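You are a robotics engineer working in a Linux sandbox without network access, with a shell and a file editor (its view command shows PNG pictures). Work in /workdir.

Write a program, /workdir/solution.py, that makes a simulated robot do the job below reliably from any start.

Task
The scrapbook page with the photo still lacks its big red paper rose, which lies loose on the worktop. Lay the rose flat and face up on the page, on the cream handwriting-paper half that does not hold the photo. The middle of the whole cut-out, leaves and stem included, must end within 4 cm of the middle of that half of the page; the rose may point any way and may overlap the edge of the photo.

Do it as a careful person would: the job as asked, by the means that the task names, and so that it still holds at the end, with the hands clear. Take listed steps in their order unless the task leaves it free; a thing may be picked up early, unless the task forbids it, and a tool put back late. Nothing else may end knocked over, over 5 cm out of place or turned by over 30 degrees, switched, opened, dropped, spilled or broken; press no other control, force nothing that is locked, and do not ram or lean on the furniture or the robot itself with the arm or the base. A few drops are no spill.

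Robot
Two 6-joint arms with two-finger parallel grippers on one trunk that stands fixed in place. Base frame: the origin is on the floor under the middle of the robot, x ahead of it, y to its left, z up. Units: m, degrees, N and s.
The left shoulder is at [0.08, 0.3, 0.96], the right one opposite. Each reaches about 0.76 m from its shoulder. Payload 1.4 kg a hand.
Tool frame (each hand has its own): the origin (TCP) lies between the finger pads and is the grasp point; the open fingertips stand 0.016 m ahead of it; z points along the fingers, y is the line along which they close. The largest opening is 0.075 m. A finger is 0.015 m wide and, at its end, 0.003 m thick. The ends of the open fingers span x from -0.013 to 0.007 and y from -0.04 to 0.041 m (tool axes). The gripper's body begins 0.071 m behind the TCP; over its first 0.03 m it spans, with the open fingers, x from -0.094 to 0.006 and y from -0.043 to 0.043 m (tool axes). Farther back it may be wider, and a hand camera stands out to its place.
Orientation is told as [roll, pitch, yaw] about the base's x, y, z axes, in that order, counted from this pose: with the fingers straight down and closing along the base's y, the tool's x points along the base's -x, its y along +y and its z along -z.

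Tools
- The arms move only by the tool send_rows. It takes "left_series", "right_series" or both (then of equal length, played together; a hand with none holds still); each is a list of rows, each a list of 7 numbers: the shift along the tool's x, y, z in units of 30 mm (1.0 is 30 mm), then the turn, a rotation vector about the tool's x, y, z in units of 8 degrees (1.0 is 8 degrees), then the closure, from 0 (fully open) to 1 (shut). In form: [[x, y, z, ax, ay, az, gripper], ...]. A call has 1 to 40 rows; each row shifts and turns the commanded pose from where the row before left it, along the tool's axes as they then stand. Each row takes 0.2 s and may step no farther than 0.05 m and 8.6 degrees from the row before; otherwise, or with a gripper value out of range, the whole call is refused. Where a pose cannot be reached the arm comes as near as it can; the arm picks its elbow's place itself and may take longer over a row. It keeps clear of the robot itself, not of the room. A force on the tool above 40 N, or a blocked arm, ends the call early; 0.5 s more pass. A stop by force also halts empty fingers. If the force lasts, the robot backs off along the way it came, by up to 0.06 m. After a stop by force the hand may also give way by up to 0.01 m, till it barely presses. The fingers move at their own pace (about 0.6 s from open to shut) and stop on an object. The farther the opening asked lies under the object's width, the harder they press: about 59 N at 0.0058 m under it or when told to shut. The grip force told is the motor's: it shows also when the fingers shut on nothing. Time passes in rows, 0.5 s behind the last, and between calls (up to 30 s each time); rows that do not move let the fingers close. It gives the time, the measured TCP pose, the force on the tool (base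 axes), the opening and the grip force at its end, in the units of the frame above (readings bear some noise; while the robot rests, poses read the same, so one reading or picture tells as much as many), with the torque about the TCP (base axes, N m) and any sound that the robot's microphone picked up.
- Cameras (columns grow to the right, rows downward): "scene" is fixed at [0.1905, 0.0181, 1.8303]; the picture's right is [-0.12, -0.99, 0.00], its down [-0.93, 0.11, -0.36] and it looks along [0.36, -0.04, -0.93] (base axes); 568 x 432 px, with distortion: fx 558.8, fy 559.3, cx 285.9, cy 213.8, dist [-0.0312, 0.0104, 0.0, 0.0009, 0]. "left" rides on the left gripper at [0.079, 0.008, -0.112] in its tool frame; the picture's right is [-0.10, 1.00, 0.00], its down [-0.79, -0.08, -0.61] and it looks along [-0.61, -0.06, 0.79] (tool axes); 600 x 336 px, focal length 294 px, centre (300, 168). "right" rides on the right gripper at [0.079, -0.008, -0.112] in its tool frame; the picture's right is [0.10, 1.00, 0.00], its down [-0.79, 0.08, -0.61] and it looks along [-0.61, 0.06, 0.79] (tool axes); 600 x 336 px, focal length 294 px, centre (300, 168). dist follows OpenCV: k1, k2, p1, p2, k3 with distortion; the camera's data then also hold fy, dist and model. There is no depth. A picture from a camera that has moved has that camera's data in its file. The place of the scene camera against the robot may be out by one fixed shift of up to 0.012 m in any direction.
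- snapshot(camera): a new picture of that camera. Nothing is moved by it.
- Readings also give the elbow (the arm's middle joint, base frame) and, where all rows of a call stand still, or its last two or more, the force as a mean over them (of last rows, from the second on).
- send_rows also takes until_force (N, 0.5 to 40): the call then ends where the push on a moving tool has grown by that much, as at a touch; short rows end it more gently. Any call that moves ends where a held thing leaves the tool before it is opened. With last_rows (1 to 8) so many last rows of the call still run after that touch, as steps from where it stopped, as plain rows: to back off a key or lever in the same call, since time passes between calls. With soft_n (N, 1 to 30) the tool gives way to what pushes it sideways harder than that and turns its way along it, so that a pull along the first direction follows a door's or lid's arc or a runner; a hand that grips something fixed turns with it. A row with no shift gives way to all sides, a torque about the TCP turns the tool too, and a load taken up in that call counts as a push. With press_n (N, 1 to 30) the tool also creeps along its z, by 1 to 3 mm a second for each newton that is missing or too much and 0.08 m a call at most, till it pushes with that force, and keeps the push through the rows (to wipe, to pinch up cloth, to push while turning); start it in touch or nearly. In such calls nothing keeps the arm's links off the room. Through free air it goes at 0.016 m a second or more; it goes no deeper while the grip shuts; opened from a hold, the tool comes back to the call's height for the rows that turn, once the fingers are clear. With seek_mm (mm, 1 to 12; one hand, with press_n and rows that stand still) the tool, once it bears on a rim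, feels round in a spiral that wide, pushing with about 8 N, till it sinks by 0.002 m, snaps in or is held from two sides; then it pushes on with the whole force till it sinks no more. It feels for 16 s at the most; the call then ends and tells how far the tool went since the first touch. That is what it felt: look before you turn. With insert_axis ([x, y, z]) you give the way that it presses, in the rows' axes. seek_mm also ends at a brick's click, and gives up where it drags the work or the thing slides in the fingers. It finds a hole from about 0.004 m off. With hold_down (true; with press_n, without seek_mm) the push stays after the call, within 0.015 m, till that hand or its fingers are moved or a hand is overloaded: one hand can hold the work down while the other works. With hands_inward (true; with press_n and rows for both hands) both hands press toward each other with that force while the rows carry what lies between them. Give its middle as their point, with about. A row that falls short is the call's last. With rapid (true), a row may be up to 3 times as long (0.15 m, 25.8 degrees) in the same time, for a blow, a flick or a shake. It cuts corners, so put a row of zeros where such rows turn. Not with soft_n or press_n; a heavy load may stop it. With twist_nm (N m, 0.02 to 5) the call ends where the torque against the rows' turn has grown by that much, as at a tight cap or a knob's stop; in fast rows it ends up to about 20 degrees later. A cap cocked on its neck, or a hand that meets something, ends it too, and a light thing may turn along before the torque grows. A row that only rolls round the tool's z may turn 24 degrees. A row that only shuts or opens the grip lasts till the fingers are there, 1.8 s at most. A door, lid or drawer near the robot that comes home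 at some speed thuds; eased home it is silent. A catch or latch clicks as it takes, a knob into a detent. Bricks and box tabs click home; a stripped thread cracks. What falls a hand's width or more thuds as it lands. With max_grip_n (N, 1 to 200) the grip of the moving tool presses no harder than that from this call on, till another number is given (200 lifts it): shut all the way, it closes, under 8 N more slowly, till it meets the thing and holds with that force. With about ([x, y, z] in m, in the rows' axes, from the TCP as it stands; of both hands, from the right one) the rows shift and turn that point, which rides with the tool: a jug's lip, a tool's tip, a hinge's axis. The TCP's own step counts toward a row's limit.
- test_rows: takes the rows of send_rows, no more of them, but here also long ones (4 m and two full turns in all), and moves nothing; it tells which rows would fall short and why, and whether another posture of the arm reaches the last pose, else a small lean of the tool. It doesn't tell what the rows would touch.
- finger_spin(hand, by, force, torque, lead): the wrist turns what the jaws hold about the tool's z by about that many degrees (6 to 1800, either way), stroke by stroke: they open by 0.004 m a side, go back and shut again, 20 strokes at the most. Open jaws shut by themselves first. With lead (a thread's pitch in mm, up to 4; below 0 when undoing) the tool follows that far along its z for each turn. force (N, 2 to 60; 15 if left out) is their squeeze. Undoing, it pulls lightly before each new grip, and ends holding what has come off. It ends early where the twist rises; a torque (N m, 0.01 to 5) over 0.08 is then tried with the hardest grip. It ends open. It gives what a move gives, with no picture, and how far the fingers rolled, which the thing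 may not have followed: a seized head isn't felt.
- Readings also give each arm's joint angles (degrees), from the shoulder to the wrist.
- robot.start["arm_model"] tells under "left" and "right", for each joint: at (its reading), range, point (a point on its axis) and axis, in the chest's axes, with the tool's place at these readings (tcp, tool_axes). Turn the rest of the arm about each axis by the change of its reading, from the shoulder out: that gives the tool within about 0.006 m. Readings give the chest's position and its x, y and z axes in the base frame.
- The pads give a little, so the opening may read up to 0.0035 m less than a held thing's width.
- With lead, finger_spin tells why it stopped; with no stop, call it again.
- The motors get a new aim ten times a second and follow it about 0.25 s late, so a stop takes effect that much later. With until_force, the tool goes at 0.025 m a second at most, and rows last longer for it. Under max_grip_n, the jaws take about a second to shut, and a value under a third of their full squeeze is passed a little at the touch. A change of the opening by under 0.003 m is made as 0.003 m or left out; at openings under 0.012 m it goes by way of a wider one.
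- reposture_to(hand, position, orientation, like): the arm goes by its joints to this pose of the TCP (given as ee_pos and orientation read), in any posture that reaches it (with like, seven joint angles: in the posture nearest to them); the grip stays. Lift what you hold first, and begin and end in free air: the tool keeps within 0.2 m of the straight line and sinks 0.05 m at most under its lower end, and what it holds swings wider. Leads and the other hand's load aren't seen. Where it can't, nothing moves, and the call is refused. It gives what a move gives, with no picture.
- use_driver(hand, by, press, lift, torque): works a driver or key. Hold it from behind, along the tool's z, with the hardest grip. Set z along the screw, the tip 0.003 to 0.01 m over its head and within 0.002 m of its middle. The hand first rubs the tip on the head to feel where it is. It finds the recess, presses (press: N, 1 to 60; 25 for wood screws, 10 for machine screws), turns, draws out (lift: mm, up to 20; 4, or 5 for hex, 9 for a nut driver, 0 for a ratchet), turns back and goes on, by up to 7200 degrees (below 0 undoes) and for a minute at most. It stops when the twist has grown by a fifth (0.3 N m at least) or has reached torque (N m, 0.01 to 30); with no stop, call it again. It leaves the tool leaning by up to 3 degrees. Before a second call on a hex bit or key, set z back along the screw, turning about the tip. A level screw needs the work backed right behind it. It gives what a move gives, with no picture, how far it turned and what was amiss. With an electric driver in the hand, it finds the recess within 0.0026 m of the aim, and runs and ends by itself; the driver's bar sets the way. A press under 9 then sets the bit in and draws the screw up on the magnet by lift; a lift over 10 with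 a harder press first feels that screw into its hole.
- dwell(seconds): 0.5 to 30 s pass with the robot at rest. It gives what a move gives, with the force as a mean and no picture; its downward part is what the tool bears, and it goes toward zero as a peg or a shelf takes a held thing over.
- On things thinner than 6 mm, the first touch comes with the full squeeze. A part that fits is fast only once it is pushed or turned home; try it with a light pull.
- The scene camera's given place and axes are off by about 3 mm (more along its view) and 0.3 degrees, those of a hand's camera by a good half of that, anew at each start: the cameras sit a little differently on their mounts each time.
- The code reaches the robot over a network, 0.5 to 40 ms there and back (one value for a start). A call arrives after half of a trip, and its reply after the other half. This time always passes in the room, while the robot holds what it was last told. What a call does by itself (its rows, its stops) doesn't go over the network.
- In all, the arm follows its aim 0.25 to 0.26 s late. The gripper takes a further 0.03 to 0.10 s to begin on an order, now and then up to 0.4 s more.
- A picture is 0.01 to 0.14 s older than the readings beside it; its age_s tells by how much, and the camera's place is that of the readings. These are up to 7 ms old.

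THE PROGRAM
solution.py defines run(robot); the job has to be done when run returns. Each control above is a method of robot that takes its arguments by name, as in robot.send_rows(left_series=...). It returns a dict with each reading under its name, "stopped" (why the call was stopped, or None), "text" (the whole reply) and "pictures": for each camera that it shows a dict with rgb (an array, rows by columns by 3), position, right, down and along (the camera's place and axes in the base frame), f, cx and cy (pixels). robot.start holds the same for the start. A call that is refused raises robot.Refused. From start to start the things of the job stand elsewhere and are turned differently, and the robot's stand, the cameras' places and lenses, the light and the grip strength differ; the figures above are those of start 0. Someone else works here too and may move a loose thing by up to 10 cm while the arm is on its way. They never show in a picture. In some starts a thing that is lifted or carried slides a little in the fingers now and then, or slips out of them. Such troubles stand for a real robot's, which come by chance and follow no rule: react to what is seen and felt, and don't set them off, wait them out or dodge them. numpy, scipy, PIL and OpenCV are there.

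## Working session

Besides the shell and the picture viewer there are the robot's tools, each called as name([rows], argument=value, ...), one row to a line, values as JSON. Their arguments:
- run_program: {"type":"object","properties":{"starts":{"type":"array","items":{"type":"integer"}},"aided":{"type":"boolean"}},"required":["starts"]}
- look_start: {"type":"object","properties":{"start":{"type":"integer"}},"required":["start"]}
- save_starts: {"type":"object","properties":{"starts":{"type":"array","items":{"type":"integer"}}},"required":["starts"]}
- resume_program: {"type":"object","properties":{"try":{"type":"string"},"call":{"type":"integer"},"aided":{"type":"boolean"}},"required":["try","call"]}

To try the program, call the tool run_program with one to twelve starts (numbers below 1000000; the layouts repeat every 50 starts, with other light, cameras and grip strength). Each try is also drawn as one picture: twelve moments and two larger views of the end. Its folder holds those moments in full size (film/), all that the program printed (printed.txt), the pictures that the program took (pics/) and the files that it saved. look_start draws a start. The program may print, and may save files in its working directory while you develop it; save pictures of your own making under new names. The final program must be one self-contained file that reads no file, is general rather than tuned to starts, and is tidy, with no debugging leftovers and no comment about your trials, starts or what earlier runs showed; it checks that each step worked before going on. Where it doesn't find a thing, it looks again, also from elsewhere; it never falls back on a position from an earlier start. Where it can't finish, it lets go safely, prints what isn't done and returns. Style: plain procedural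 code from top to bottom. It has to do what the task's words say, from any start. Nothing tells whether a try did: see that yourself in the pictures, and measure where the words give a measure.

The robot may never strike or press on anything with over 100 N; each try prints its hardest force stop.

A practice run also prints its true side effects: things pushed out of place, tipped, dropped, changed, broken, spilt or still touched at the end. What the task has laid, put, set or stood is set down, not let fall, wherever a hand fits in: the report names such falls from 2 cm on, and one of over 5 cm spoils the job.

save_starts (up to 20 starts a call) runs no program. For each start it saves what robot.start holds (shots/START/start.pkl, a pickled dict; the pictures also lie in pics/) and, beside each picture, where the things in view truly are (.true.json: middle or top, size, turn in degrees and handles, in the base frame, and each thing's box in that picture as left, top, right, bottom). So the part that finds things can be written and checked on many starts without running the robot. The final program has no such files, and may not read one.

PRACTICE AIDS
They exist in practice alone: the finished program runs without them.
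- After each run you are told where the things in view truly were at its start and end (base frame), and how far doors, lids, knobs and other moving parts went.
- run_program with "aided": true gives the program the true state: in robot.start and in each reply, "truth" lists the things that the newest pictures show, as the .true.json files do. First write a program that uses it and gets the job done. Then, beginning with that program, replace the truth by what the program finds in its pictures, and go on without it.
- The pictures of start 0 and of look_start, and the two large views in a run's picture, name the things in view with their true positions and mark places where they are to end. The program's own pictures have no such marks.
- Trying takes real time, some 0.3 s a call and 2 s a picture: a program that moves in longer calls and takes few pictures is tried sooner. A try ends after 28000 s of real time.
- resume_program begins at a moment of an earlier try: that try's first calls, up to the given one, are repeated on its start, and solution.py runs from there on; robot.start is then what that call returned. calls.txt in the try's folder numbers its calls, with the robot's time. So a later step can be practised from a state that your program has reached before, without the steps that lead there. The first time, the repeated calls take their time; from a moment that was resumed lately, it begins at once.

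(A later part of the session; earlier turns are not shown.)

```bash
cd /workdir && ls dev && cat dev/build.sh dev/show.sh && cat solution.py
```

```text
al.py
avg.py
build.sh
ex1.py
ex10.py
ex2.py
ex3.py
ex4.py
ex5.py
ex6.py
ex7.py
ex8.py
ex9.py
kin.py
lib.py
mont.py
mv.py
ov.py
ov0.png
ov1.png
p0_dev.py
p1_head.py
p2_vision.py
p3_motion.py
p4_plan.py
p5_job.py
page_avg.png
poly.py
reach.py
rects.pkl
rose_avg.png
rose_sharp.png
show.sh
syn.pkl
t_c2.py
t_cand.py
t_clear.py
t_cover.py
t_foot.py
t_foot2.py
t_grips.py
t_hand.py
t_park.py
t_plan.py
t_reach.py
t_scene.py
t_search.py
t_syn.py
t_syn2.py
v.png
cd /workdir; cat dev/p1_head.py dev/p0_dev.py dev/p2_vision.py dev/p3_motion.py dev/p4_plan.py dev/p5_job.py ${1:+dev/$1} > solution.py; python3 -m py_compile solution.py && echo built
for d in runs/$1*; do echo "=== $d"; grep -E "${2:-DO|land|closed|RESULT|after|!!!|not seen|brought|FAILED|DONE}" $d/log.txt | sed -E 's/land \[[^]]*\] \.\. \[[^]]*\] \[[^]]*\] \[[^]]*\]/land/; s/ +/ /g; s/ t=[0-9.]*//; s/the commanded pose.*//; s/\[ /[/g' | cut -c1-${3:-140}; done
"""Lay the paper rose on the free half of the scrapbook page.

The rose is a card on foam pads, so the fingertips can pinch it where its edges are parallel. It is laid on the page by
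its stem. Where the stem is out of reach or points the wrong way, the rose is first turned round over the worktop.
Poses are 4x4 matrices in the base frame; lengths are in metres, angles in degrees.
"""
import itertools
from collections import Counter, namedtuple

import cv2
import numpy as np
from scipy.spatial.transform import Rotation

WORKTOP = 0.90      # nominal height; the hand camera and the fingertips find the true one before each grip
CARD = 0.004        # height of the rose's face over what it lies on

# The rose's shape in mm, about the middle of the cut-out, with the bloom toward +y.
ROSE_OUTLINE = """
    35,129 39,121 46,115 49,106 46,96 39,87 35,80 46,77 50,79 59,79 67,73 70,65 80,67 89,65 95,60 87,53 79,46 82,42
    78,31 57,22 48,13 42,15 41,8 17,4 14,-11 13,-26 6,-36 2,-33 7,-22 8,-11 3,-1 -1,-3 -5,-10 -1,-22 -4,-29 -8,-27
    -8,-20 -10,-15 -18,-35 -23,-44 -24,-51 -16,-45 -8,-44 -6,-48 -13,-51 -23,-59 -28,-70 -23,-75 -20,-87 -30,-87
    -29,-103 -25,-127 -29,-130 -32,-128 -37,-106 -39,-91 -44,-83 -46,-92 -55,-100 -60,-100 -66,-110 -76,-98 -80,-86
    -77,-75 -69,-69 -61,-67 -71,-63 -80,-65 -85,-70 -95,-68 -89,-58 -71,-43 -69,-51 -70,-59 -59,-62 -61,-51 -57,-40
    -40,-30 -39,-42 -40,-54 -52,-66 -46,-70 -35,-68 -33,-55 -31,-40 -37,-22 -49,-22 -59,-24 -61,-32 -72,-38 -76,-26
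    -76,-14 -68,-4 -51,0 -50,-3 -53,-8 -44,-11 -49,-2 -56,7 -67,4 -77,7 -83,17 -81,29 -72,40 -59,45 -47,45 -39,41
    -39,38 -25,47 -23,41 -16,52 -16,65 -11,76 1,73 5,77 14,82 13,94 16,108 24,118 32,124"""
ROSE_HOLES = ("-25,28 -21,19 -31,14 -39,4 -40,-6 -44,5 -32,17", "-20,0 -17,-6 -27,-10 -33,-15 -33,-13",
              "-29,-23 -19,-19 -27,-34")
ROSE_WHITES = ("64,43 79,45 82,42 78,31 57,23 64,36", "56,58 68,65 72,64 61,59", "-55,11 -47,18 -44,4 -40,-8 -43,-10",
               "-14,12 -4,12 -10,4 -11,-4 -15,-6")
ROSE_BLOOM = """15,81 35,78 47,74 53,66 55,54 63,44 64,36 57,25 47,14 41,18 40,9 16,5 1,13 -13,13 -25,34 -15,52 -1,64
    3,74"""
DARK, CREAM, RED, LEAF, GREY = (40, 38, 36), (232, 220, 196), (215, 55, 80), (128, 110, 86), (160, 158, 156)
CANVAS = 360        # a model is a square RGBA picture of that many mm, one pixel each
CANVAS_TO_PLANE = np.array([[0.001, 0, -0.0005 * (CANVAS - 1)], [0, 0.001, -0.0005 * (CANVAS - 1)], [0, 0, 1]])
LIKE_ENOUGH, SURELY_LIKE = 0.42, 0.60

# Places with parallel edges to hold the rose by: x and y (mm), the way the fingers point, the card's width there and
# the opening to come down with (mm), the squeeze (N), and the price of using the place in a plan.
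Grip = namedtuple("Grip", "x y heading width opening force price")
GRIPS = {
    "stem": Grip(-31.2, -115, 100.5, 7, 28, 20, 1.0),
    "stem from above": Grip(-31.7, -112, 280.5, 7, 26, 20, 1.5),
    "left leaves": Grip(-67.5, -76, 38, 53, 70, 15, 2.0),
    "left leaves from the stem": Grip(-67.5, -76, 218, 53, 70, 15, 2.5),
    "top leaf": Grip(31, 102, 230, 30, 46, 15, 2.0),
    "top leaf from the right": Grip(33, 104, 216, 30, 46, 15, 4.5),
    "top leaf from above": Grip(31, 102, 245, 30, 48, 15, 4.5),
    "thorn": Grip(-9, -48.3, 195, 5, 18, 15, 6.0),
}
Plan = namedtuple("Plan", "hand grip extra_lean target onto_page")
RETRY_SHIFTS = (0, 0.0025, -0.0025)     # along the fingers, for repeated tries at one grip
MIDDLE = np.array([-0.003, 0.004, 0])   # between the middle of the rose's outline and that of its area
PAGE_SIZE = 0.304
FREE_HALF = np.array([-PAGE_SIZE / 4, 0, 0])    # middle of the half without the photo, in the page's frame
CLOSE_ENOUGH = 0.03
CARRY_HEIGHT, TURN_HEIGHT, HOVER_HEIGHT = 0.022, 0.015, 0.016
TOUCH = 0.007       # aimed that far into the worktop, the soft arm rests its fingertips on it with a few newtons
MOST_MOVES = 15
# Where to look from, in this order: the camera and, for a hand's camera, its place to the left of the robot's middle.
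LOOKOUTS = (("scene", None), ("scene", None), ("right", -0.3), ("left", 0.1), ("right", -0.12), ("right", -0.42),
            ("left", 0.25))

# The robot.
LEAN = 40           # of the fingers from the vertical: gives reach, and keeps the hand camera off the worktop
EXTRA_LEANS = {0: 0, 5: 0.6, 10: 5.0}   # more lean for the end of the reach, and its price in a plan
FINGERTIP = np.array([0.007, 0, 0.0167])
FULL_OPENING = 0.075
MOST_ROWS = 40
FINGER_HULL = [(x, y, z) for xs, ys, z in (((0.008, -0.006), (-0.002, 0.005), 0.019), ((0.008, -0.05), (-0.002, 0.028), -0.07))
               for x in xs for y in ys]
FINGERS_DOWN = np.diag([-1.0, 1.0, -1.0, 1.0])
SIDE = {"left": 1, "right": -1}
SHOULDER = {hand: np.array([0.06, 0.3 * side, 0.96]) for hand, side in SIDE.items()}
UPPER_ARM, FOREARM, WRIST_LINK = 0.264, 0.2523, 0.0737
WRIST_IN_TOOL = np.array([-0.0415, 0, -0.167, 1])
LOG=[]
def NOTE(*a): LOG.append(tuple(np.round(a,2).tolist()))
def SAY(*a):
    with open('log.txt','a') as f: print(*[np.round(x,1) if isinstance(x,(np.ndarray,float,np.floating)) else x for x in a],file=f)
def TRUTH(bot):
    t=[x for x in bot['reading'].get('truth',[]) if x['name']=='paper rose']
    return ' '.join(f"T{x['centre']} {x['yaw']} tilt {x.get('tilt')}" for x in t)+f" t={bot['reading'].get('clock')}"


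# ---------------------------------------------------------------- poses

def shift(x, y, z):
    pose = np.eye(4)
    pose[:3, 3] = x, y, z
    return pose


def turn(x, y, z):
    """The turn by this rotation vector."""
    pose = np.eye(4)
    pose[:3, :3] = cv2.Rodrigues(np.radians([x, y, z], dtype=float))[0]
    return pose


def flat_pose(x, y, z, yaw):
    return shift(x, y, z) @ turn(0, 0, yaw)


def yaw_of(pose):
    return np.degrees(np.arctan2(pose[1, 0], pose[0, 0]))


def wrap(angle):
    return (angle + 180) % 360 - 180


def turned_about(point, rotation):
    return shift(*point) @ rotation @ shift(*-np.asarray(point))


def gap(a, b):
    """The level distance between two poses."""
    return np.linalg.norm(a[:2, 3] - b[:2, 3])


# ---------------------------------------------------------------- models of the rose and the page

def corners(text):
    return np.array([pair.split(",") for pair in text.split()], float)


def box(left, right, low, high):
    return np.array([[left, low], [right, low], [right, high], [left, high]], float)


def region(*polygons):
    """A mask of these polygons at four pixels a mm."""
    mask = np.zeros((4 * CANVAS, 4 * CANVAS), np.uint8)
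    cv2.fillPoly(mask, [np.int32(4 * p + 2 * CANVAS) for p in polygons], 1)
    return mask


def paint(layers):
    canvas = np.zeros((4 * CANVAS, 4 * CANVAS, 4), np.float32)
    for mask, colour in layers:
        canvas[mask > 0] = (*colour, 1)
    return cv2.resize(canvas, (CANVAS, CANVAS), interpolation=cv2.INTER_AREA)


def rose_model():
    card = region(corners(ROSE_OUTLINE), *map(corners, ROSE_HOLES))
    inside_border = cv2.distanceTransform(card, cv2.DIST_L2, 5) > 7
    return paint([(card, CREAM), (inside_border, LEAF), (region(*map(corners, ROSE_WHITES)), CREAM),
                  (region(corners(ROSE_BLOOM)), RED)])


def page_model():
    """The page as one reads it: chalkboard at +y, the photo at +x, the handwriting paper at -x."""
    repeats = np.arange(-168, 160, 63)
    blocks = [box(max(x, -152), min(x + 28, 152), 31, 76) for x in repeats]
    stripes = [box(x + d, x + d + 6, 31, 76) for x in repeats[:-1] for d in (36, 49)]
    flowers = cv2.ellipse2Poly((34, -64), (34, 26), 0, 0, 360, 20)
    return paint([(region(box(-152, 152, -151, 151)), DARK), (region(box(-152, 152, -129, 79)), CREAM),
                  (region(box(-152, -22, 90, 144), box(-14, 152, 102, 151)), (90, 86, 82)),
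                  (region(*blocks), RED), (region(*stripes), (110, 70, 70)),
                  (region(box(-16, 104, -130, 37)), GREY), (region(box(-9, 92, -122, 27)), DARK),
                  (region(box(-9, 66, -52, 11)), (195, 185, 175)), (region(flowers), (130, 55, 48))])


# ---------------------------------------------------------------- finding a model in a picture

def take_view(picture):
    """A picture without distortion, with its lens matrix, its camera's pose and a mask of the usable pixels."""
    lens = np.array([[picture["f"], 0, picture["cx"] - 0.5],
                     [0, picture.get("fy", picture["f"]), picture["cy"] - 0.5], [0, 0, 1]])
    rgb = np.asarray(picture["rgb"], np.float32)
    usable = np.ones(rgb.shape[:2], np.float32)
    if picture.get("dist") is not None:
        rgb, usable = (cv2.undistort(image, lens, np.asarray(picture["dist"], float)) for image in (rgb, usable))
    camera = shift(*picture["position"])
    camera[:3, :3] = Rotation.from_matrix(np.array([picture[axis] for axis in ("right", "down", "along")]).T).as_matrix()
    return {"rgb": rgb, "lens": lens, "camera": camera, "usable": np.float32(usable > 0.99)}


def pixels_of(view, pose, points):
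    """Where points given in the frame of a pose show in the view."""
    seen = (view["lens"] @ (np.linalg.inv(view["camera"]) @ pose)[:3]) @ np.c_[points, np.ones(len(points))].T
    return np.float32(seen[:2] / np.maximum(seen[2], 0.005)).T


def hide_fingers(view, tool, opening):
    for side in (-1, 1):
        finger = np.array([[x, side * (opening / 2 + y), z] for x, y, z in FINGER_HULL])
        cv2.fillConvexPoly(view["usable"], cv2.convexHull(np.int32(pixels_of(view, tool, finger))), 0)
    view["usable"][int(0.75 * len(view["usable"])):] = 0


def plane_to_pixels(view, pose):
    return view["lens"] @ (np.linalg.inv(view["camera"]) @ pose)[:3, [0, 1, 3]]


def blur(image, sigma, weight=None):
    if weight is None:
        return cv2.GaussianBlur(image, (0, 0), sigma)
    return blur(image * weight[..., None], sigma) / (blur(weight, sigma)[..., None] + 1e-4)


def features(rgb, usable, sigma):
    """Local contrast in brightness and in redness, freed of the strength and colour of the light."""
    channels = np.dstack([rgb[..., 1], rgb[..., 0] - rgb[..., 1]])
    band = (blur(channels, sigma, usable) - blur(channels, 3 * sigma, usable)) * usable[..., None]
    return band / np.sqrt(blur(band * band, 3 * sigma) + np.float32([6, 12]) ** 2)


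def sample(image, pixels):
    return cv2.remap(image, pixels[:, None], None, cv2.INTER_LINEAR)[:, 0]


def candidates(view, model, planes, span, twist, sigma):
    """The four likeliest poses of the model on any of the planes, within span and twist of the plane's origin."""
    cell = 0.004
    size = int(CANVAS * 0.001 / cell)
    wide = size + 2 * int(span / cell)
    grid = np.array([[cell, 0, -cell * (wide - 1) / 2], [0, cell, -cell * (wide - 1) / 2], [0, 0, 1]])
    small = cv2.resize(model, (size, size), interpolation=cv2.INTER_AREA)
    patterns = [features(small[..., :3] + (1 - small[..., 3:]) * np.float32(ground), np.ones((size, size), np.float32),
                         sigma) * blur(small[..., 3], 1)[..., None] for ground in (DARK, CREAM)]
    found = []
    for plane in planes:
        to_pixels = plane_to_pixels(view, plane) @ grid
        top, usable = (cv2.warpPerspective(image, to_pixels, (wide, wide), flags=cv2.WARP_INVERSE_MAP | cv2.INTER_LINEAR)
                       for image in (blur(view["rgb"], 0.8), view["usable"]))
        ahead = np.tensordot(to_pixels[2, 1::-1], np.indices((wide, wide)), 1) + to_pixels[2, 2] > 0
        top = features(top, np.float32((usable > 0.99) & ahead), sigma)
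        for yaw in range(-twist, twist + 1, 4):
            spin = cv2.getRotationMatrix2D(((size - 1) / 2,) * 2, -float(yaw), 1)
            for pattern in patterns:
                scores = cv2.matchTemplate(top, cv2.warpAffine(pattern, spin, (size, size)), cv2.TM_CCORR)
                _, score, _, place = cv2.minMaxLoc(scores)
                x, y = (np.array(place) - (wide - size) / 2) * cell
                found.append((score, plane @ flat_pose(x, y, 0, yaw)))
    chosen = []
    for _, pose in sorted(found, key=lambda entry: -entry[0]):
        if len(chosen) < 4 and all(gap(pose, other) > 0.012 or abs(wrap(yaw_of(pose) - yaw_of(other))) > 6
                                   for other in chosen):
            chosen.append(pose)
    return chosen


def draw(view, model, pose):
    """The view as it would be with the model at this pose, on the blurred surroundings."""
    high, wide = view["usable"].shape
    double = np.array([[2, 0, 0.5], [0, 2, 0.5], [0, 0, 1]])
    layer = cv2.warpPerspective(model, double @ plane_to_pixels(view, pose) @ CANVAS_TO_PLANE, (2 * wide, 2 * high))
    layer = cv2.resize(layer, (wide, high), interpolation=cv2.INTER_AREA)
    around = view["usable"] * (cv2.dilate(layer[..., 3], np.ones((3, 3))) < 0.02)
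    return layer[..., :3] + (1 - layer[..., 3:]) * blur(view["rgb"], 6, around)


def likeness_of(a, b):
    return float((a * b).sum() / np.sqrt((a * a).sum() * (b * b).sum() + 1e-6))


def nudged(pose, step):
    """The pose after a small step: three shifts in mm and three turns in half degrees, in its own axes."""
    return pose @ shift(*step[:3] * 0.001) @ turn(*step[3:] * 0.5)


def fit(view, model, pose, sigmas, keep_level):
    """Refine a pose from coarse to fine. Gives it with the likeness (up to 1) and the share of the model in view."""
    rows, columns = np.nonzero(cv2.dilate(model[..., 3], np.ones((9, 9)))[::2, ::2] > 0.5)
    points = np.c_[2 * columns, 2 * rows, np.ones(len(rows))] @ CANVAS_TO_PLANE.T * [1, 1, 0]
    points = points[::1 + len(points) // 9000]
    free = np.eye(6)[[0, 1, 5]] if keep_level else np.eye(6)
    usable = cv2.erode(view["usable"], np.ones((3, 3)))
    for sigma in sigmas:
        actual = features(view["rgb"], view["usable"], sigma)
        drawn = features(draw(view, model, pose), view["usable"], sigma)
        pixels = pixels_of(view, pose, points)
        wanted, in_view = sample(drawn, pixels), sample(usable, pixels)
        gradient = np.dstack([sample(np.gradient(drawn, axis=axis), pixels) for axis in (1, 0)])
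        flows = np.array([pixels_of(view, nudged(pose, 0.1 * step), points) - pixels for step in free]) / 0.1
< truncated lines 332-450 >
...in SIDE:
        hide_fingers(view, measured(bot, camera), bot["reading"][camera + "_width"])
    return view


def reach_margin(hand, tools):
    """How far each of these tool poses lies within the arm's reach and joint ranges (a degree counts as 2 mm)."""
    wrist = (tools @ WRIST_IN_TOOL)[..., :3] - SHOULDER[hand]
    radius = np.hypot(wrist[..., 0], wrist[..., 1])
    out = wrist * [1, 1, 0] / radius[..., None]
    across = np.cross([0, 0, 1], out)
    pitch = np.pi - np.arctan2((tools[..., :3, 2] * out).sum(-1), -tools[..., 2, 2])
    roll = np.arctan2((tools[..., :3, 0] * across).sum(-1), (tools[..., :3, 1] * across).sum(-1))
    ahead, above = radius - 0.02 - WRIST_LINK * np.sin(pitch), wrist[..., 2] - WRIST_LINK * np.cos(pitch)
    stretch = np.hypot(ahead, above)
    bend = np.arccos(np.clip((stretch ** 2 - UPPER_ARM ** 2 - FOREARM ** 2) / (2 * UPPER_ARM * FOREARM), -1, 1))
    shoulder = np.arctan2(ahead, above) - np.arctan2(FOREARM * np.sin(bend), UPPER_ARM + FOREARM * np.cos(bend))
    elbow = np.degrees(bend) + 13.8
    wrist_bend = np.degrees(pitch - shoulder) - elbow
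    spare = np.minimum.reduce([88 - np.abs(wrist_bend), 118 - np.abs(np.degrees(roll)), 160 - elbow])
    return np.minimum(UPPER_ARM + FOREARM - stretch, 0.002 * spare)


# ---------------------------------------------------------------- planning

def goal_of(page):
    return page @ shift(*FREE_HALF)


def strain(hand, spots, extra_lean):
    """The price of holding the rose at each of these spots: it rises steeply toward the end of the reach."""
    margin = reach_margin(hand, spots @ tool_over(shift(0, 0, CARRY_HEIGHT) @ turn(0, -extra_lean, 0)))
    return np.where(margin > -0.025, 3 * np.exp(-margin / 0.012), np.inf)


def plan_move(rose, page, tries):
    """The first of the cheapest series of moves that ends with the rose on the goal; None if there is none.

    The rose may be put down on the bare worktop beside the page, or, held by its stem, on or short of the goal. The
    fingers stay behind the line of the page's near edge, where the worktop is sure to be. A grip gets dearer with
    each try, so that one that doesn't help gives way to another.
    """
    goal = goal_of(page)[:3, 3]
    toward = (SHOULDER["right"] - goal) * [1, 1, 0]
    places = [(goal + short * toward / np.linalg.norm(toward), (short / 0.01) ** 2 if short < 0.02 else np.inf, True)
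              for short in (0, 0.008, 0.016, 0.04, 0.07)]
    places += [((page @ shift(x, y, 0))[:3, 3], np.inf, False)
               for x in (0.31, 0.35, 0.39) for y in (-0.09, -0.06, -0.03, 0, 0.04)]
    yaws = np.arange(0, 360, 5)
    targets = np.array([flat_pose(*place[:2], place[2] + CARD, yaw) @ shift(*-MIDDLE)
                        for place, _, _ in places for yaw in yaws])
    to_finish = np.repeat([price for _, price, _ in places], len(yaws))
    on_page = np.repeat([flag for _, _, flag in places], len(yaws))

    ways = list(itertools.product(SIDE, GRIPS, EXTRA_LEANS))
    prices, strains, first_strains = [], [], []
    for hand, name, extra_lean in ways:
        spots = targets @ grip_spot(name)
        barred = (on_page & (name != "stem")) | (spots[:, 0, 3] < page[0, 3] - PAGE_SIZE / 2)
        prices.append([GRIPS[name].price + EXTRA_LEANS[extra_lean] + tries[hand, name]])
        strains.append(np.where(barred, np.inf, strain(hand, spots, extra_lean)))
        first_strains.append([strain(hand, rose @ grip_spot(name), extra_lean) * (1 + tries[hand, name])])
    prices, strains = np.array(prices), np.array(strains)
    for _ in range(3):
        onward = np.min(strains + to_finish, axis=1, keepdims=True)
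        to_finish = np.minimum(to_finish, np.min(strains + prices + onward, axis=0))
    totals = np.array(first_strains) + prices + strains + to_finish
    way, choice = np.unravel_index(totals.argmin(), totals.shape)
    return Plan(*ways[way], targets[choice], on_page[choice]) if np.isfinite(totals.min()) else None


# ---------------------------------------------------------------- looking

def park(bot, hand, far=False):
    """Lift the hand straight up and take it out of the scene camera's way."""
    aim = bot["aim"][hand]
    move(bot, hand, shift(0, 0, max(0, WORKTOP + 0.07 - aim[2, 3])) @ aim, 0.02)
    x, y, heading = (0.2, 0.66, 70) if far else (0.36, 0.52, 30)
    move(bot, hand, tool_over(flat_pose(x, y * SIDE[hand], WORKTOP + 0.1, heading * SIDE[hand])), 0.04)


def view_from_over_worktop(bot, hand, y):
    """A hand camera's view down on the worktop, taken that far to the left of the robot's middle."""
    spot = flat_pose(0.45, y, WORKTOP + 0.15, 0)
    move(bot, hand, tool_over(spot @ turn(0, LEAN - 20, 0)), 0.04)
    view = look(bot, hand)
    park(bot, hand)
    return view


def hide_rose(view, rose):
    outline = corners(ROSE_OUTLINE) / 1000 @ np.eye(2, 3)
    cv2.fillPoly(view["usable"], [np.int32(pixels_of(view, rose, outline))], 0)


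def survey(bot):
    """The poses of the rose and the page, each None if no camera finds it."""
    found = {"rose": None, "page": None}
    for attempt, (camera, y) in enumerate(LOOKOUTS):
        LOG.clear()  # DEV
        if attempt == 1:
            for hand in SIDE:
                park(bot, hand, far=True)
        view = look(bot, camera) if camera == "scene" else view_from_over_worktop(bot, camera, y)
        for name, height in (("rose", WORKTOP + CARD), ("page", WORKTOP)):
            if found[name] is None:
                pose = (find_from_above(view, bot[name], height) if camera == "scene"
                        else find_from_hand(view, bot[name], shift(0.56, y, height), 0.2, 180))
                if pose is not None:
                    found[name] = flat_pose(pose[0, 3], pose[1, 3], height, yaw_of(pose))
                    if name == "rose":
                        hide_rose(view, pose)
        SAY("survey", camera, *[None if p is None else np.r_[p[:2, 3] * 1000, yaw_of(p)] for p in found.values()], LOG, TRUTH(bot))  # DEV
        if all(pose is not None for pose in found.values()):
            break
    return found["rose"], found["page"]


# ---------------------------------------------------------------- handling the rose

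def offset(bot, hand, spot):
    """Where the fingertips are, in the frame of a spot."""
    return (np.linalg.inv(spot) @ spot_of(measured(bot, hand)))[:3, 3]


def hover_pose(hand, spot, extra_lean=0):
    """The tool's pose just over a spot, leaning a little more where that is needed to reach it; else None."""
    tools = np.array([tool_over(spot @ shift(0, 0, HOVER_HEIGHT) @ turn(0, -extra, 0))
                      for extra in range(extra_lean, max(EXTRA_LEANS) + 1)])
    margins = np.minimum(reach_margin(hand, tools), 0.004)
    SAY("   hover", margins.argmax(), margins.max() * 1000) if margins[0] < 0.004 else 0  # DEV
    return tools[margins.argmax()] if margins.max() > -0.002 else None


def approach(bot, hand, rose, place, extra_lean):
    """Come down to just over a place on the rose, following the rose till it lies still. Gives its pose, or None."""
    behind = max(0, -np.linalg.inv(place)[0, 3])
    high_view = shift(-behind - 0.03, 0, 0.06)
    low_view = shift(*max(0, behind - 0.05) * np.array([-1, 0, 0.2]))
    low = False
    for _ in range(8):
        tool = hover_pose(hand, rose @ place @ low_view) if low else tool_over(rose @ place @ high_view)
        if tool is None:
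            return None
        move(bot, hand, tool, 0.015 if low else 0.035)
        LOG.clear()  # DEV
        seen = find_from_hand(look(bot, hand), bot["rose"], rose)
        if seen is None: SAY("   not seen", low, LOG, TRUTH(bot))  # DEV
        if seen is None and not low:
            return None
        change = np.inf if seen is None else np.linalg.norm(((seen - rose) @ place)[:3, 3])
        if seen is not None: SAY("   low" if low else "   high", "chg", change * 1000, "tip", offset(bot, hand, seen @ place) * 1000, "tilt", rotation_vector(seen @ turn(0, 0, -yaw_of(seen)))[:2], LOG, TRUTH(bot))  # DEV
        if low and change < 0.006:
            tool = hover_pose(hand, seen @ place, extra_lean)
            return seen if tool is not None and move(bot, hand, tool, 0.015) else None
        rose, low = rose if seen is None else seen, change < 0.035
    return None


def lower(bot, hand, spot, leeway):
    """Lower the fingertips onto a spot in small steps, till they sink no more. Gives their height over it.

    A stall more than leeway above the spot may be the joints' friction, so it has to last longer to count.
    """
    heights = [np.inf, np.inf]
    trace = []  # DEV
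    for _ in range(30):
        x, y, z = offset(bot, hand, spot)
        lag = z - (np.linalg.inv(spot) @ spot_of(bot["aim"][hand]))[2, 3]
        trace.append(np.round(np.r_[x, y, z, lag] * 1000, 1).tolist())  # DEV
        if z < -2 * leeway or (heights[-2] - z < 0.0018 and lag > (TOUCH if z < leeway else 2.3 * TOUCH)):
            break
        heights.append(z)
        step = spot[:3, :3] @ [-x / 2, -y / 2, -0.004 if z > 0.008 else -0.0025]
        if not move(bot, hand, shift(*step) @ bot["aim"][hand]):
            break
    SAY("   land", trace[0], "..", *trace[-4:], bot["reading"][hand + "_ft_force"])  # DEV
    return offset(bot, hand, spot)[2]


def holds(bot, hand, name):
    """Whether the fingers are shut on something as wide as the card is at this grip."""
    width = 1000 * bot["reading"][hand + "_width"]
    return bot["closure"][hand] == 1 and max(2, GRIPS[name].width - 6) < width < GRIPS[name].width + 4


def take_hold(bot, plan, rose, tries):
    """Pinch the rose at the planned grip. Gives its pose as the hand's camera sees it, or None if it isn't held."""
    hand, name = plan.hand, plan.grip
    bot["closure"][hand] = 1 - GRIPS[name].opening / 1000 / FULL_OPENING
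    place = grip_spot(name) @ shift(RETRY_SHIFTS[tries % len(RETRY_SHIFTS)], 0, 0)
    rose = approach(bot, hand, rose, place, plan.extra_lean)
    if rose is None or lower(bot, hand, rose @ place, 0.0015) > CARD:
        return None
    set_opening(bot, hand, 0, max_grip_n=GRIPS[name].force)
    SAY("   closed", bot["reading"][hand + "_width"] * 1000, offset(bot, hand, rose @ grip_spot(name)) * 1000)  # DEV
    return rose if holds(bot, hand, name) else None


def bearing(hand, pose):
    x, y, _ = pose[:3, 3] - SHOULDER[hand]
    return np.degrees(np.arctan2(y, x))


def slanted(hand, spot, slant):
    """A level spot as the arm's readings have it: they are off by a slant that turns with the arm's bearing."""
    return turned_about(spot[:3, 3], turn(*turn(0, 0, bearing(hand, spot))[:3, :3] @ slant)) @ spot


def bring(bot, plan, rose):
    """Lift the held rose and carry it to just over the target. Gives whether it is still held there."""
    hand, name, target = plan.hand, plan.grip, plan.target
    tips = spot_of(measured(bot, hand))
    level, place = flat_pose(*tips[:3, 3], yaw_of(tips)), grip_spot(name)
    slant = rotation_vector(turn(0, 0, -bearing(hand, level)) @ rose @ turn(0, 0, bearing(hand, level) - yaw_of(rose)))
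    against_droop = turn(0, -1.5 * np.sign(np.linalg.inv(place)[0, 3]), 0)
    lift = shift(0, 0, CARRY_HEIGHT if name == "stem" else TURN_HEIGHT) @ against_droop
    lift = lift @ np.linalg.inv(slanted(hand, level, slant)) @ tips
    if not move(bot, hand, tool_over(slanted(hand, level, slant) @ lift), 0.008) or not holds(bot, hand, name):
        return False
    SAY("   lifted", offset(bot, hand, level) * 1000)  # DEV

    start = level @ np.linalg.inv(place)
    way, swing = (target - start)[:3, 3] * [1, 1, 0], yaw_of(target @ place) - yaw_of(level)
    parts = np.linspace(0, 1, int(max(np.linalg.norm(way) / 0.015, abs(swing) / 3.5)) + 3)[1:]
    spots = [shift(*way * (1 - (1 - part) ** 1.5)) @ start @ turn(0, 0, swing * part) @ place for part in parts]
    if not follow(bot, hand, [tool_over(slanted(hand, spot, slant) @ lift) for spot in spots]):
        return False
    SAY("   brought", TRUTH(bot), bot["reading"][hand + "_width"] * 1000, offset(bot, hand, spots[-1]) * 1000, bot["reading"][hand + "_ft_force"])  # DEV

    if plan.onto_page and holds(bot, hand, name):
        LOG.clear()  # DEV
        height = WORKTOP + CARD + offset(bot, hand, spots[-1])[2]
        seen = find_from_above(look(bot, "scene"), bot["rose"], height, target)
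        if seen is not None:
            x, y, _, _ = (target - seen) @ [*MIDDLE, 1]
            SAY("   over goal", np.r_[x, y] * 1000, wrap(yaw_of(seen) - yaw_of(target)), LOG, TRUTH(bot))  # DEV
            move(bot, hand, shift(x, y, 0) @ bot["aim"][hand], 0.012)
    return holds(bot, hand, name)


def let_go(bot, hand, name):
    """Set down what is held, ease off so that the opening fingers drag nothing, and take the hand away."""
    if holds(bot, hand, name):
        tips = spot_of(measured(bot, hand))
        lower(bot, hand, flat_pose(*tips[:2, 3], WORKTOP, yaw_of(tips)), 0.005)
        pressed = (spot_of(measured(bot, hand)) - spot_of(bot["aim"][hand]))[2, 3]
        move(bot, hand, shift(0, 0, pressed + 0.001) @ bot["aim"][hand])
        SAY("   eased", offset(bot, hand, flat_pose(*tips[:2, 3], WORKTOP, yaw_of(tips))) * 1000, bot["reading"][hand + "_ft_force"])  # DEV
    if bot["closure"][hand] == 1:
        set_opening(bot, hand, GRIPS[name].opening / 1000, max_grip_n=200)
    park(bot, hand)


# ---------------------------------------------------------------- the job

def run(robot):
    bot = {"robot": robot, "reading": robot.start, "closure": dict.fromkeys(SIDE, 0.0),
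           "rose": rose_model(), "page": page_model()}
    bot["aim"] = {hand: measured(bot, hand) for hand in SIDE}
    for hand in SIDE:
        park(bot, hand)

    tries = Counter()
    for moves in range(MOST_MOVES + 1):
        rose, page = survey(bot)
        if rose is None or page is None:
            print("Not done: no camera finds the", "rose." if rose is None else "page.")
            return
        miss = gap(rose @ shift(*MIDDLE), goal_of(page))
        if miss < CLOSE_ENOUGH:
            SAY("DONE", miss * 1000, "moves", moves)  # DEV
            print(f"Done: the rose lies {1000 * miss:.0f} mm from the middle of the page's free half.")
            return
        plan = plan_move(rose, page, tries)
        if plan is None or moves == MOST_MOVES:
            print(f"Not done: the rose is {1000 * miss:.0f} mm from its place, and no hand gets it there.")
            return

        SAY("DO", *plan[:3], "heading", yaw_of(rose @ grip_spot(plan.grip)), "to", plan.target[:2, 3] * 1000, yaw_of(plan.target), plan.onto_page)  # DEV
        rose = take_hold(bot, plan, rose, tries[plan.hand, plan.grip])
        if rose is None or not bring(bot, plan, rose):
            print(f"The {plan.hand} hand missed or lost the rose ({plan.grip}); looking again.")
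            SAY("   FAILED", bot["reading"][plan.hand + "_width"] * 1000, TRUTH(bot))  # DEV
        let_go(bot, plan.hand, plan.grip)
        tries[plan.hand, plan.grip] += 1
```

```bash
cd /workdir && sed -n 255,385p solution.py
```

```text
def likeness_of(a, b):
    return float((a * b).sum() / np.sqrt((a * a).sum() * (b * b).sum() + 1e-6))


def nudged(pose, step):
    """The pose after a small step: three shifts in mm and three turns in half degrees, in its own axes."""
    return pose @ shift(*step[:3] * 0.001) @ turn(*step[3:] * 0.5)


def fit(view, model, pose, sigmas, keep_level):
    """Refine a pose from coarse to fine. Gives it with the likeness (up to 1) and the share of the model in view."""
    rows, columns = np.nonzero(cv2.dilate(model[..., 3], np.ones((9, 9)))[::2, ::2] > 0.5)
    points = np.c_[2 * columns, 2 * rows, np.ones(len(rows))] @ CANVAS_TO_PLANE.T * [1, 1, 0]
    points = points[::1 + len(points) // 9000]
    free = np.eye(6)[[0, 1, 5]] if keep_level else np.eye(6)
    usable = cv2.erode(view["usable"], np.ones((3, 3)))
    for sigma in sigmas:
        actual = features(view["rgb"], view["usable"], sigma)
        drawn = features(draw(view, model, pose), view["usable"], sigma)
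        pixels = pixels_of(view, pose, points)
        wanted, in_view = sample(drawn, pixels), sample(usable, pixels)
        gradient = np.dstack([sample(np.gradient(drawn, axis=axis), pixels) for axis in (1, 0)])
        flows = np.array([pixels_of(view, nudged(pose, 0.1 * step), points) - pixels for step in free]) / 0.1
        for _ in range(8):
            pixels = pixels_of(view, pose, points)
            weight = np.minimum(in_view, sample(usable, pixels))[:, None]
            seen = sample(actual, pixels)
            slopes = (np.einsum("nca,kna->knc", gradient, flows) * weight).reshape(len(free), -1).astype(float)
            step = np.linalg.solve(slopes @ slopes.T + 0.3 * np.eye(len(free)), slopes @ (-seen * weight).ravel()
                                   + slopes @ (wanted * weight).ravel() * likeness_of(seen * weight, wanted * weight))
            pose = nudged(pose, 1.4 * step @ free / max(1, np.abs(step).max() / 6))
    return pose, likeness_of(seen * weight, wanted * weight), float(weight.mean())


def best_fit(view, model, poses, sigmas, keep_level):
    """The first of the poses that fits well, else the one that fits best; None if none is like the model."""
    best, best_likeness = None, LIKE_ENOUGH
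    for guess in poses:
        pose, likeness, share = fit(view, model, guess, sigmas, keep_level)
        NOTE(likeness, share)  # DEV
        if likeness > best_likeness and share > 0.3:
            best, best_likeness = pose, likeness
        if best_likeness > SURELY_LIKE:
            break
    return best


def find_from_above(view, model, height, near=None):
    """The model's pose on a level plane in the scene camera's view, anywhere before the robot or near a pose."""
    if near is None:
        poses = candidates(view, model, [shift(0.55, -0.1, height)], 0.5, 180, 0.6)
    else:
        plane = flat_pose(near[0, 3], near[1, 3], height, yaw_of(near))
        poses = candidates(view, model, [plane], 0.13, 20, 0.6)
    return best_fit(view, model, poses, (2, 1.2, 0.8), True)


def find_from_hand(view, model, near, span=0.13, twist=12):
    """The model's full pose in a hand camera's view, which may look some degrees higher or lower than it is told."""
    eye, across = view["camera"][:3, 3], view["camera"][:3, 0]
    planes = [turned_about(eye, turn(*across * error)) @ near for error in (0, -2, 2, -4.5, 4.5)]
    return best_fit(view, model, [near] + candidates(view, model, planes, span, twist, 1.0), (5, 3, 2, 1.3, 1.3), False)


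# ---------------------------------------------------------------- moving

def measured(bot, hand):
    pose = shift(*bot["reading"][hand + "_ee_pos"])
    pose[:3, :3] = Rotation.from_euler("xyz", bot["reading"][hand + "_orientation"], degrees=True).as_matrix()
    return pose @ FINGERS_DOWN


def tool_over(spot):
    """The tool's pose with its fingertips on this spot, leaning along the spot's x."""
    return spot @ turn(0, -LEAN, 0) @ FINGERS_DOWN @ shift(*-FINGERTIP)


def spot_of(tool):
    return tool @ np.linalg.inv(tool_over(np.eye(4)))


def grip_spot(name):
    """Where the fingertips stand for a grip, in the rose's frame."""
    return flat_pose(GRIPS[name].x / 1000, GRIPS[name].y / 1000, -CARD, GRIPS[name].heading)


def rotation_vector(pose):
    return Rotation.from_matrix(pose[:3, :3]).as_rotvec(degrees=True)


def line(start, end, step=0.03, twist=6):
    """Poses on the straight way from start to end, a row apart."""
    way, spin = end[:3, 3] - start[:3, 3], rotation_vector(np.linalg.inv(start) @ end)
    count = int(max(np.linalg.norm(way) / step, np.linalg.norm(spin) / twist)) + 1
    return [shift(*way * part) @ start @ turn(*spin * part) for part in np.arange(1, count + 1) / count]


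def within_reach(hand, tool):
    """The pose, drawn toward the shoulder as far as is needed to reach it."""
    inward = (SHOULDER[hand] - tool[:3, 3]) * [1, 1, 0]
    tries = np.array([shift(*inward * part) @ tool for part in np.arange(0, 0.15, 0.002)])
    return tries[np.argmax(np.minimum(reach_margin(hand, tries), 0.003))]


def follow(bot, hand, poses, **options):
    """Move the tool through these poses. Gives False if the move was refused, was stopped or fell short."""
    path = [bot["aim"][hand]]
    for pose in poses:
        path += line(path[-1], within_reach(hand, pose), 0.045, 8)
    for first in range(0, len(path) - 1, MOST_ROWS):
        part = path[first:first + MOST_ROWS + 1]
        steps = [np.linalg.inv(before) @ after for before, after in zip(part, part[1:])]
        rows = [np.r_[step[:3, 3] / 0.03, rotation_vector(step) / 8, bot["closure"][hand]].tolist() for step in steps]
        try:
            bot["reading"] = bot["robot"].send_rows(**{hand + "_series": rows}, **options)
        except bot["robot"].Refused as refusal:
            print("A move was refused:", refusal)
            return False
        bot["aim"][hand] = part[-1]
        if bot["reading"]["stopped"] or "out of reach" in bot["reading"]["text"]:
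            print("A move ended early:", bot["reading"]["stopped"] or "out of reach")
            SAY("!!! stopped", bot["reading"]["stopped"], [l for l in bot["reading"]["text"].split("\n") if "out of reach" in l], bot["reading"][hand + "_joint angles"], len(rows))  # DEV
            bot["aim"][hand] = measured(bot, hand)
            return False
    return True


def move(bot, hand, pose, step=0.03):
    return follow(bot, hand, line(bot["aim"][hand], pose, step))
```

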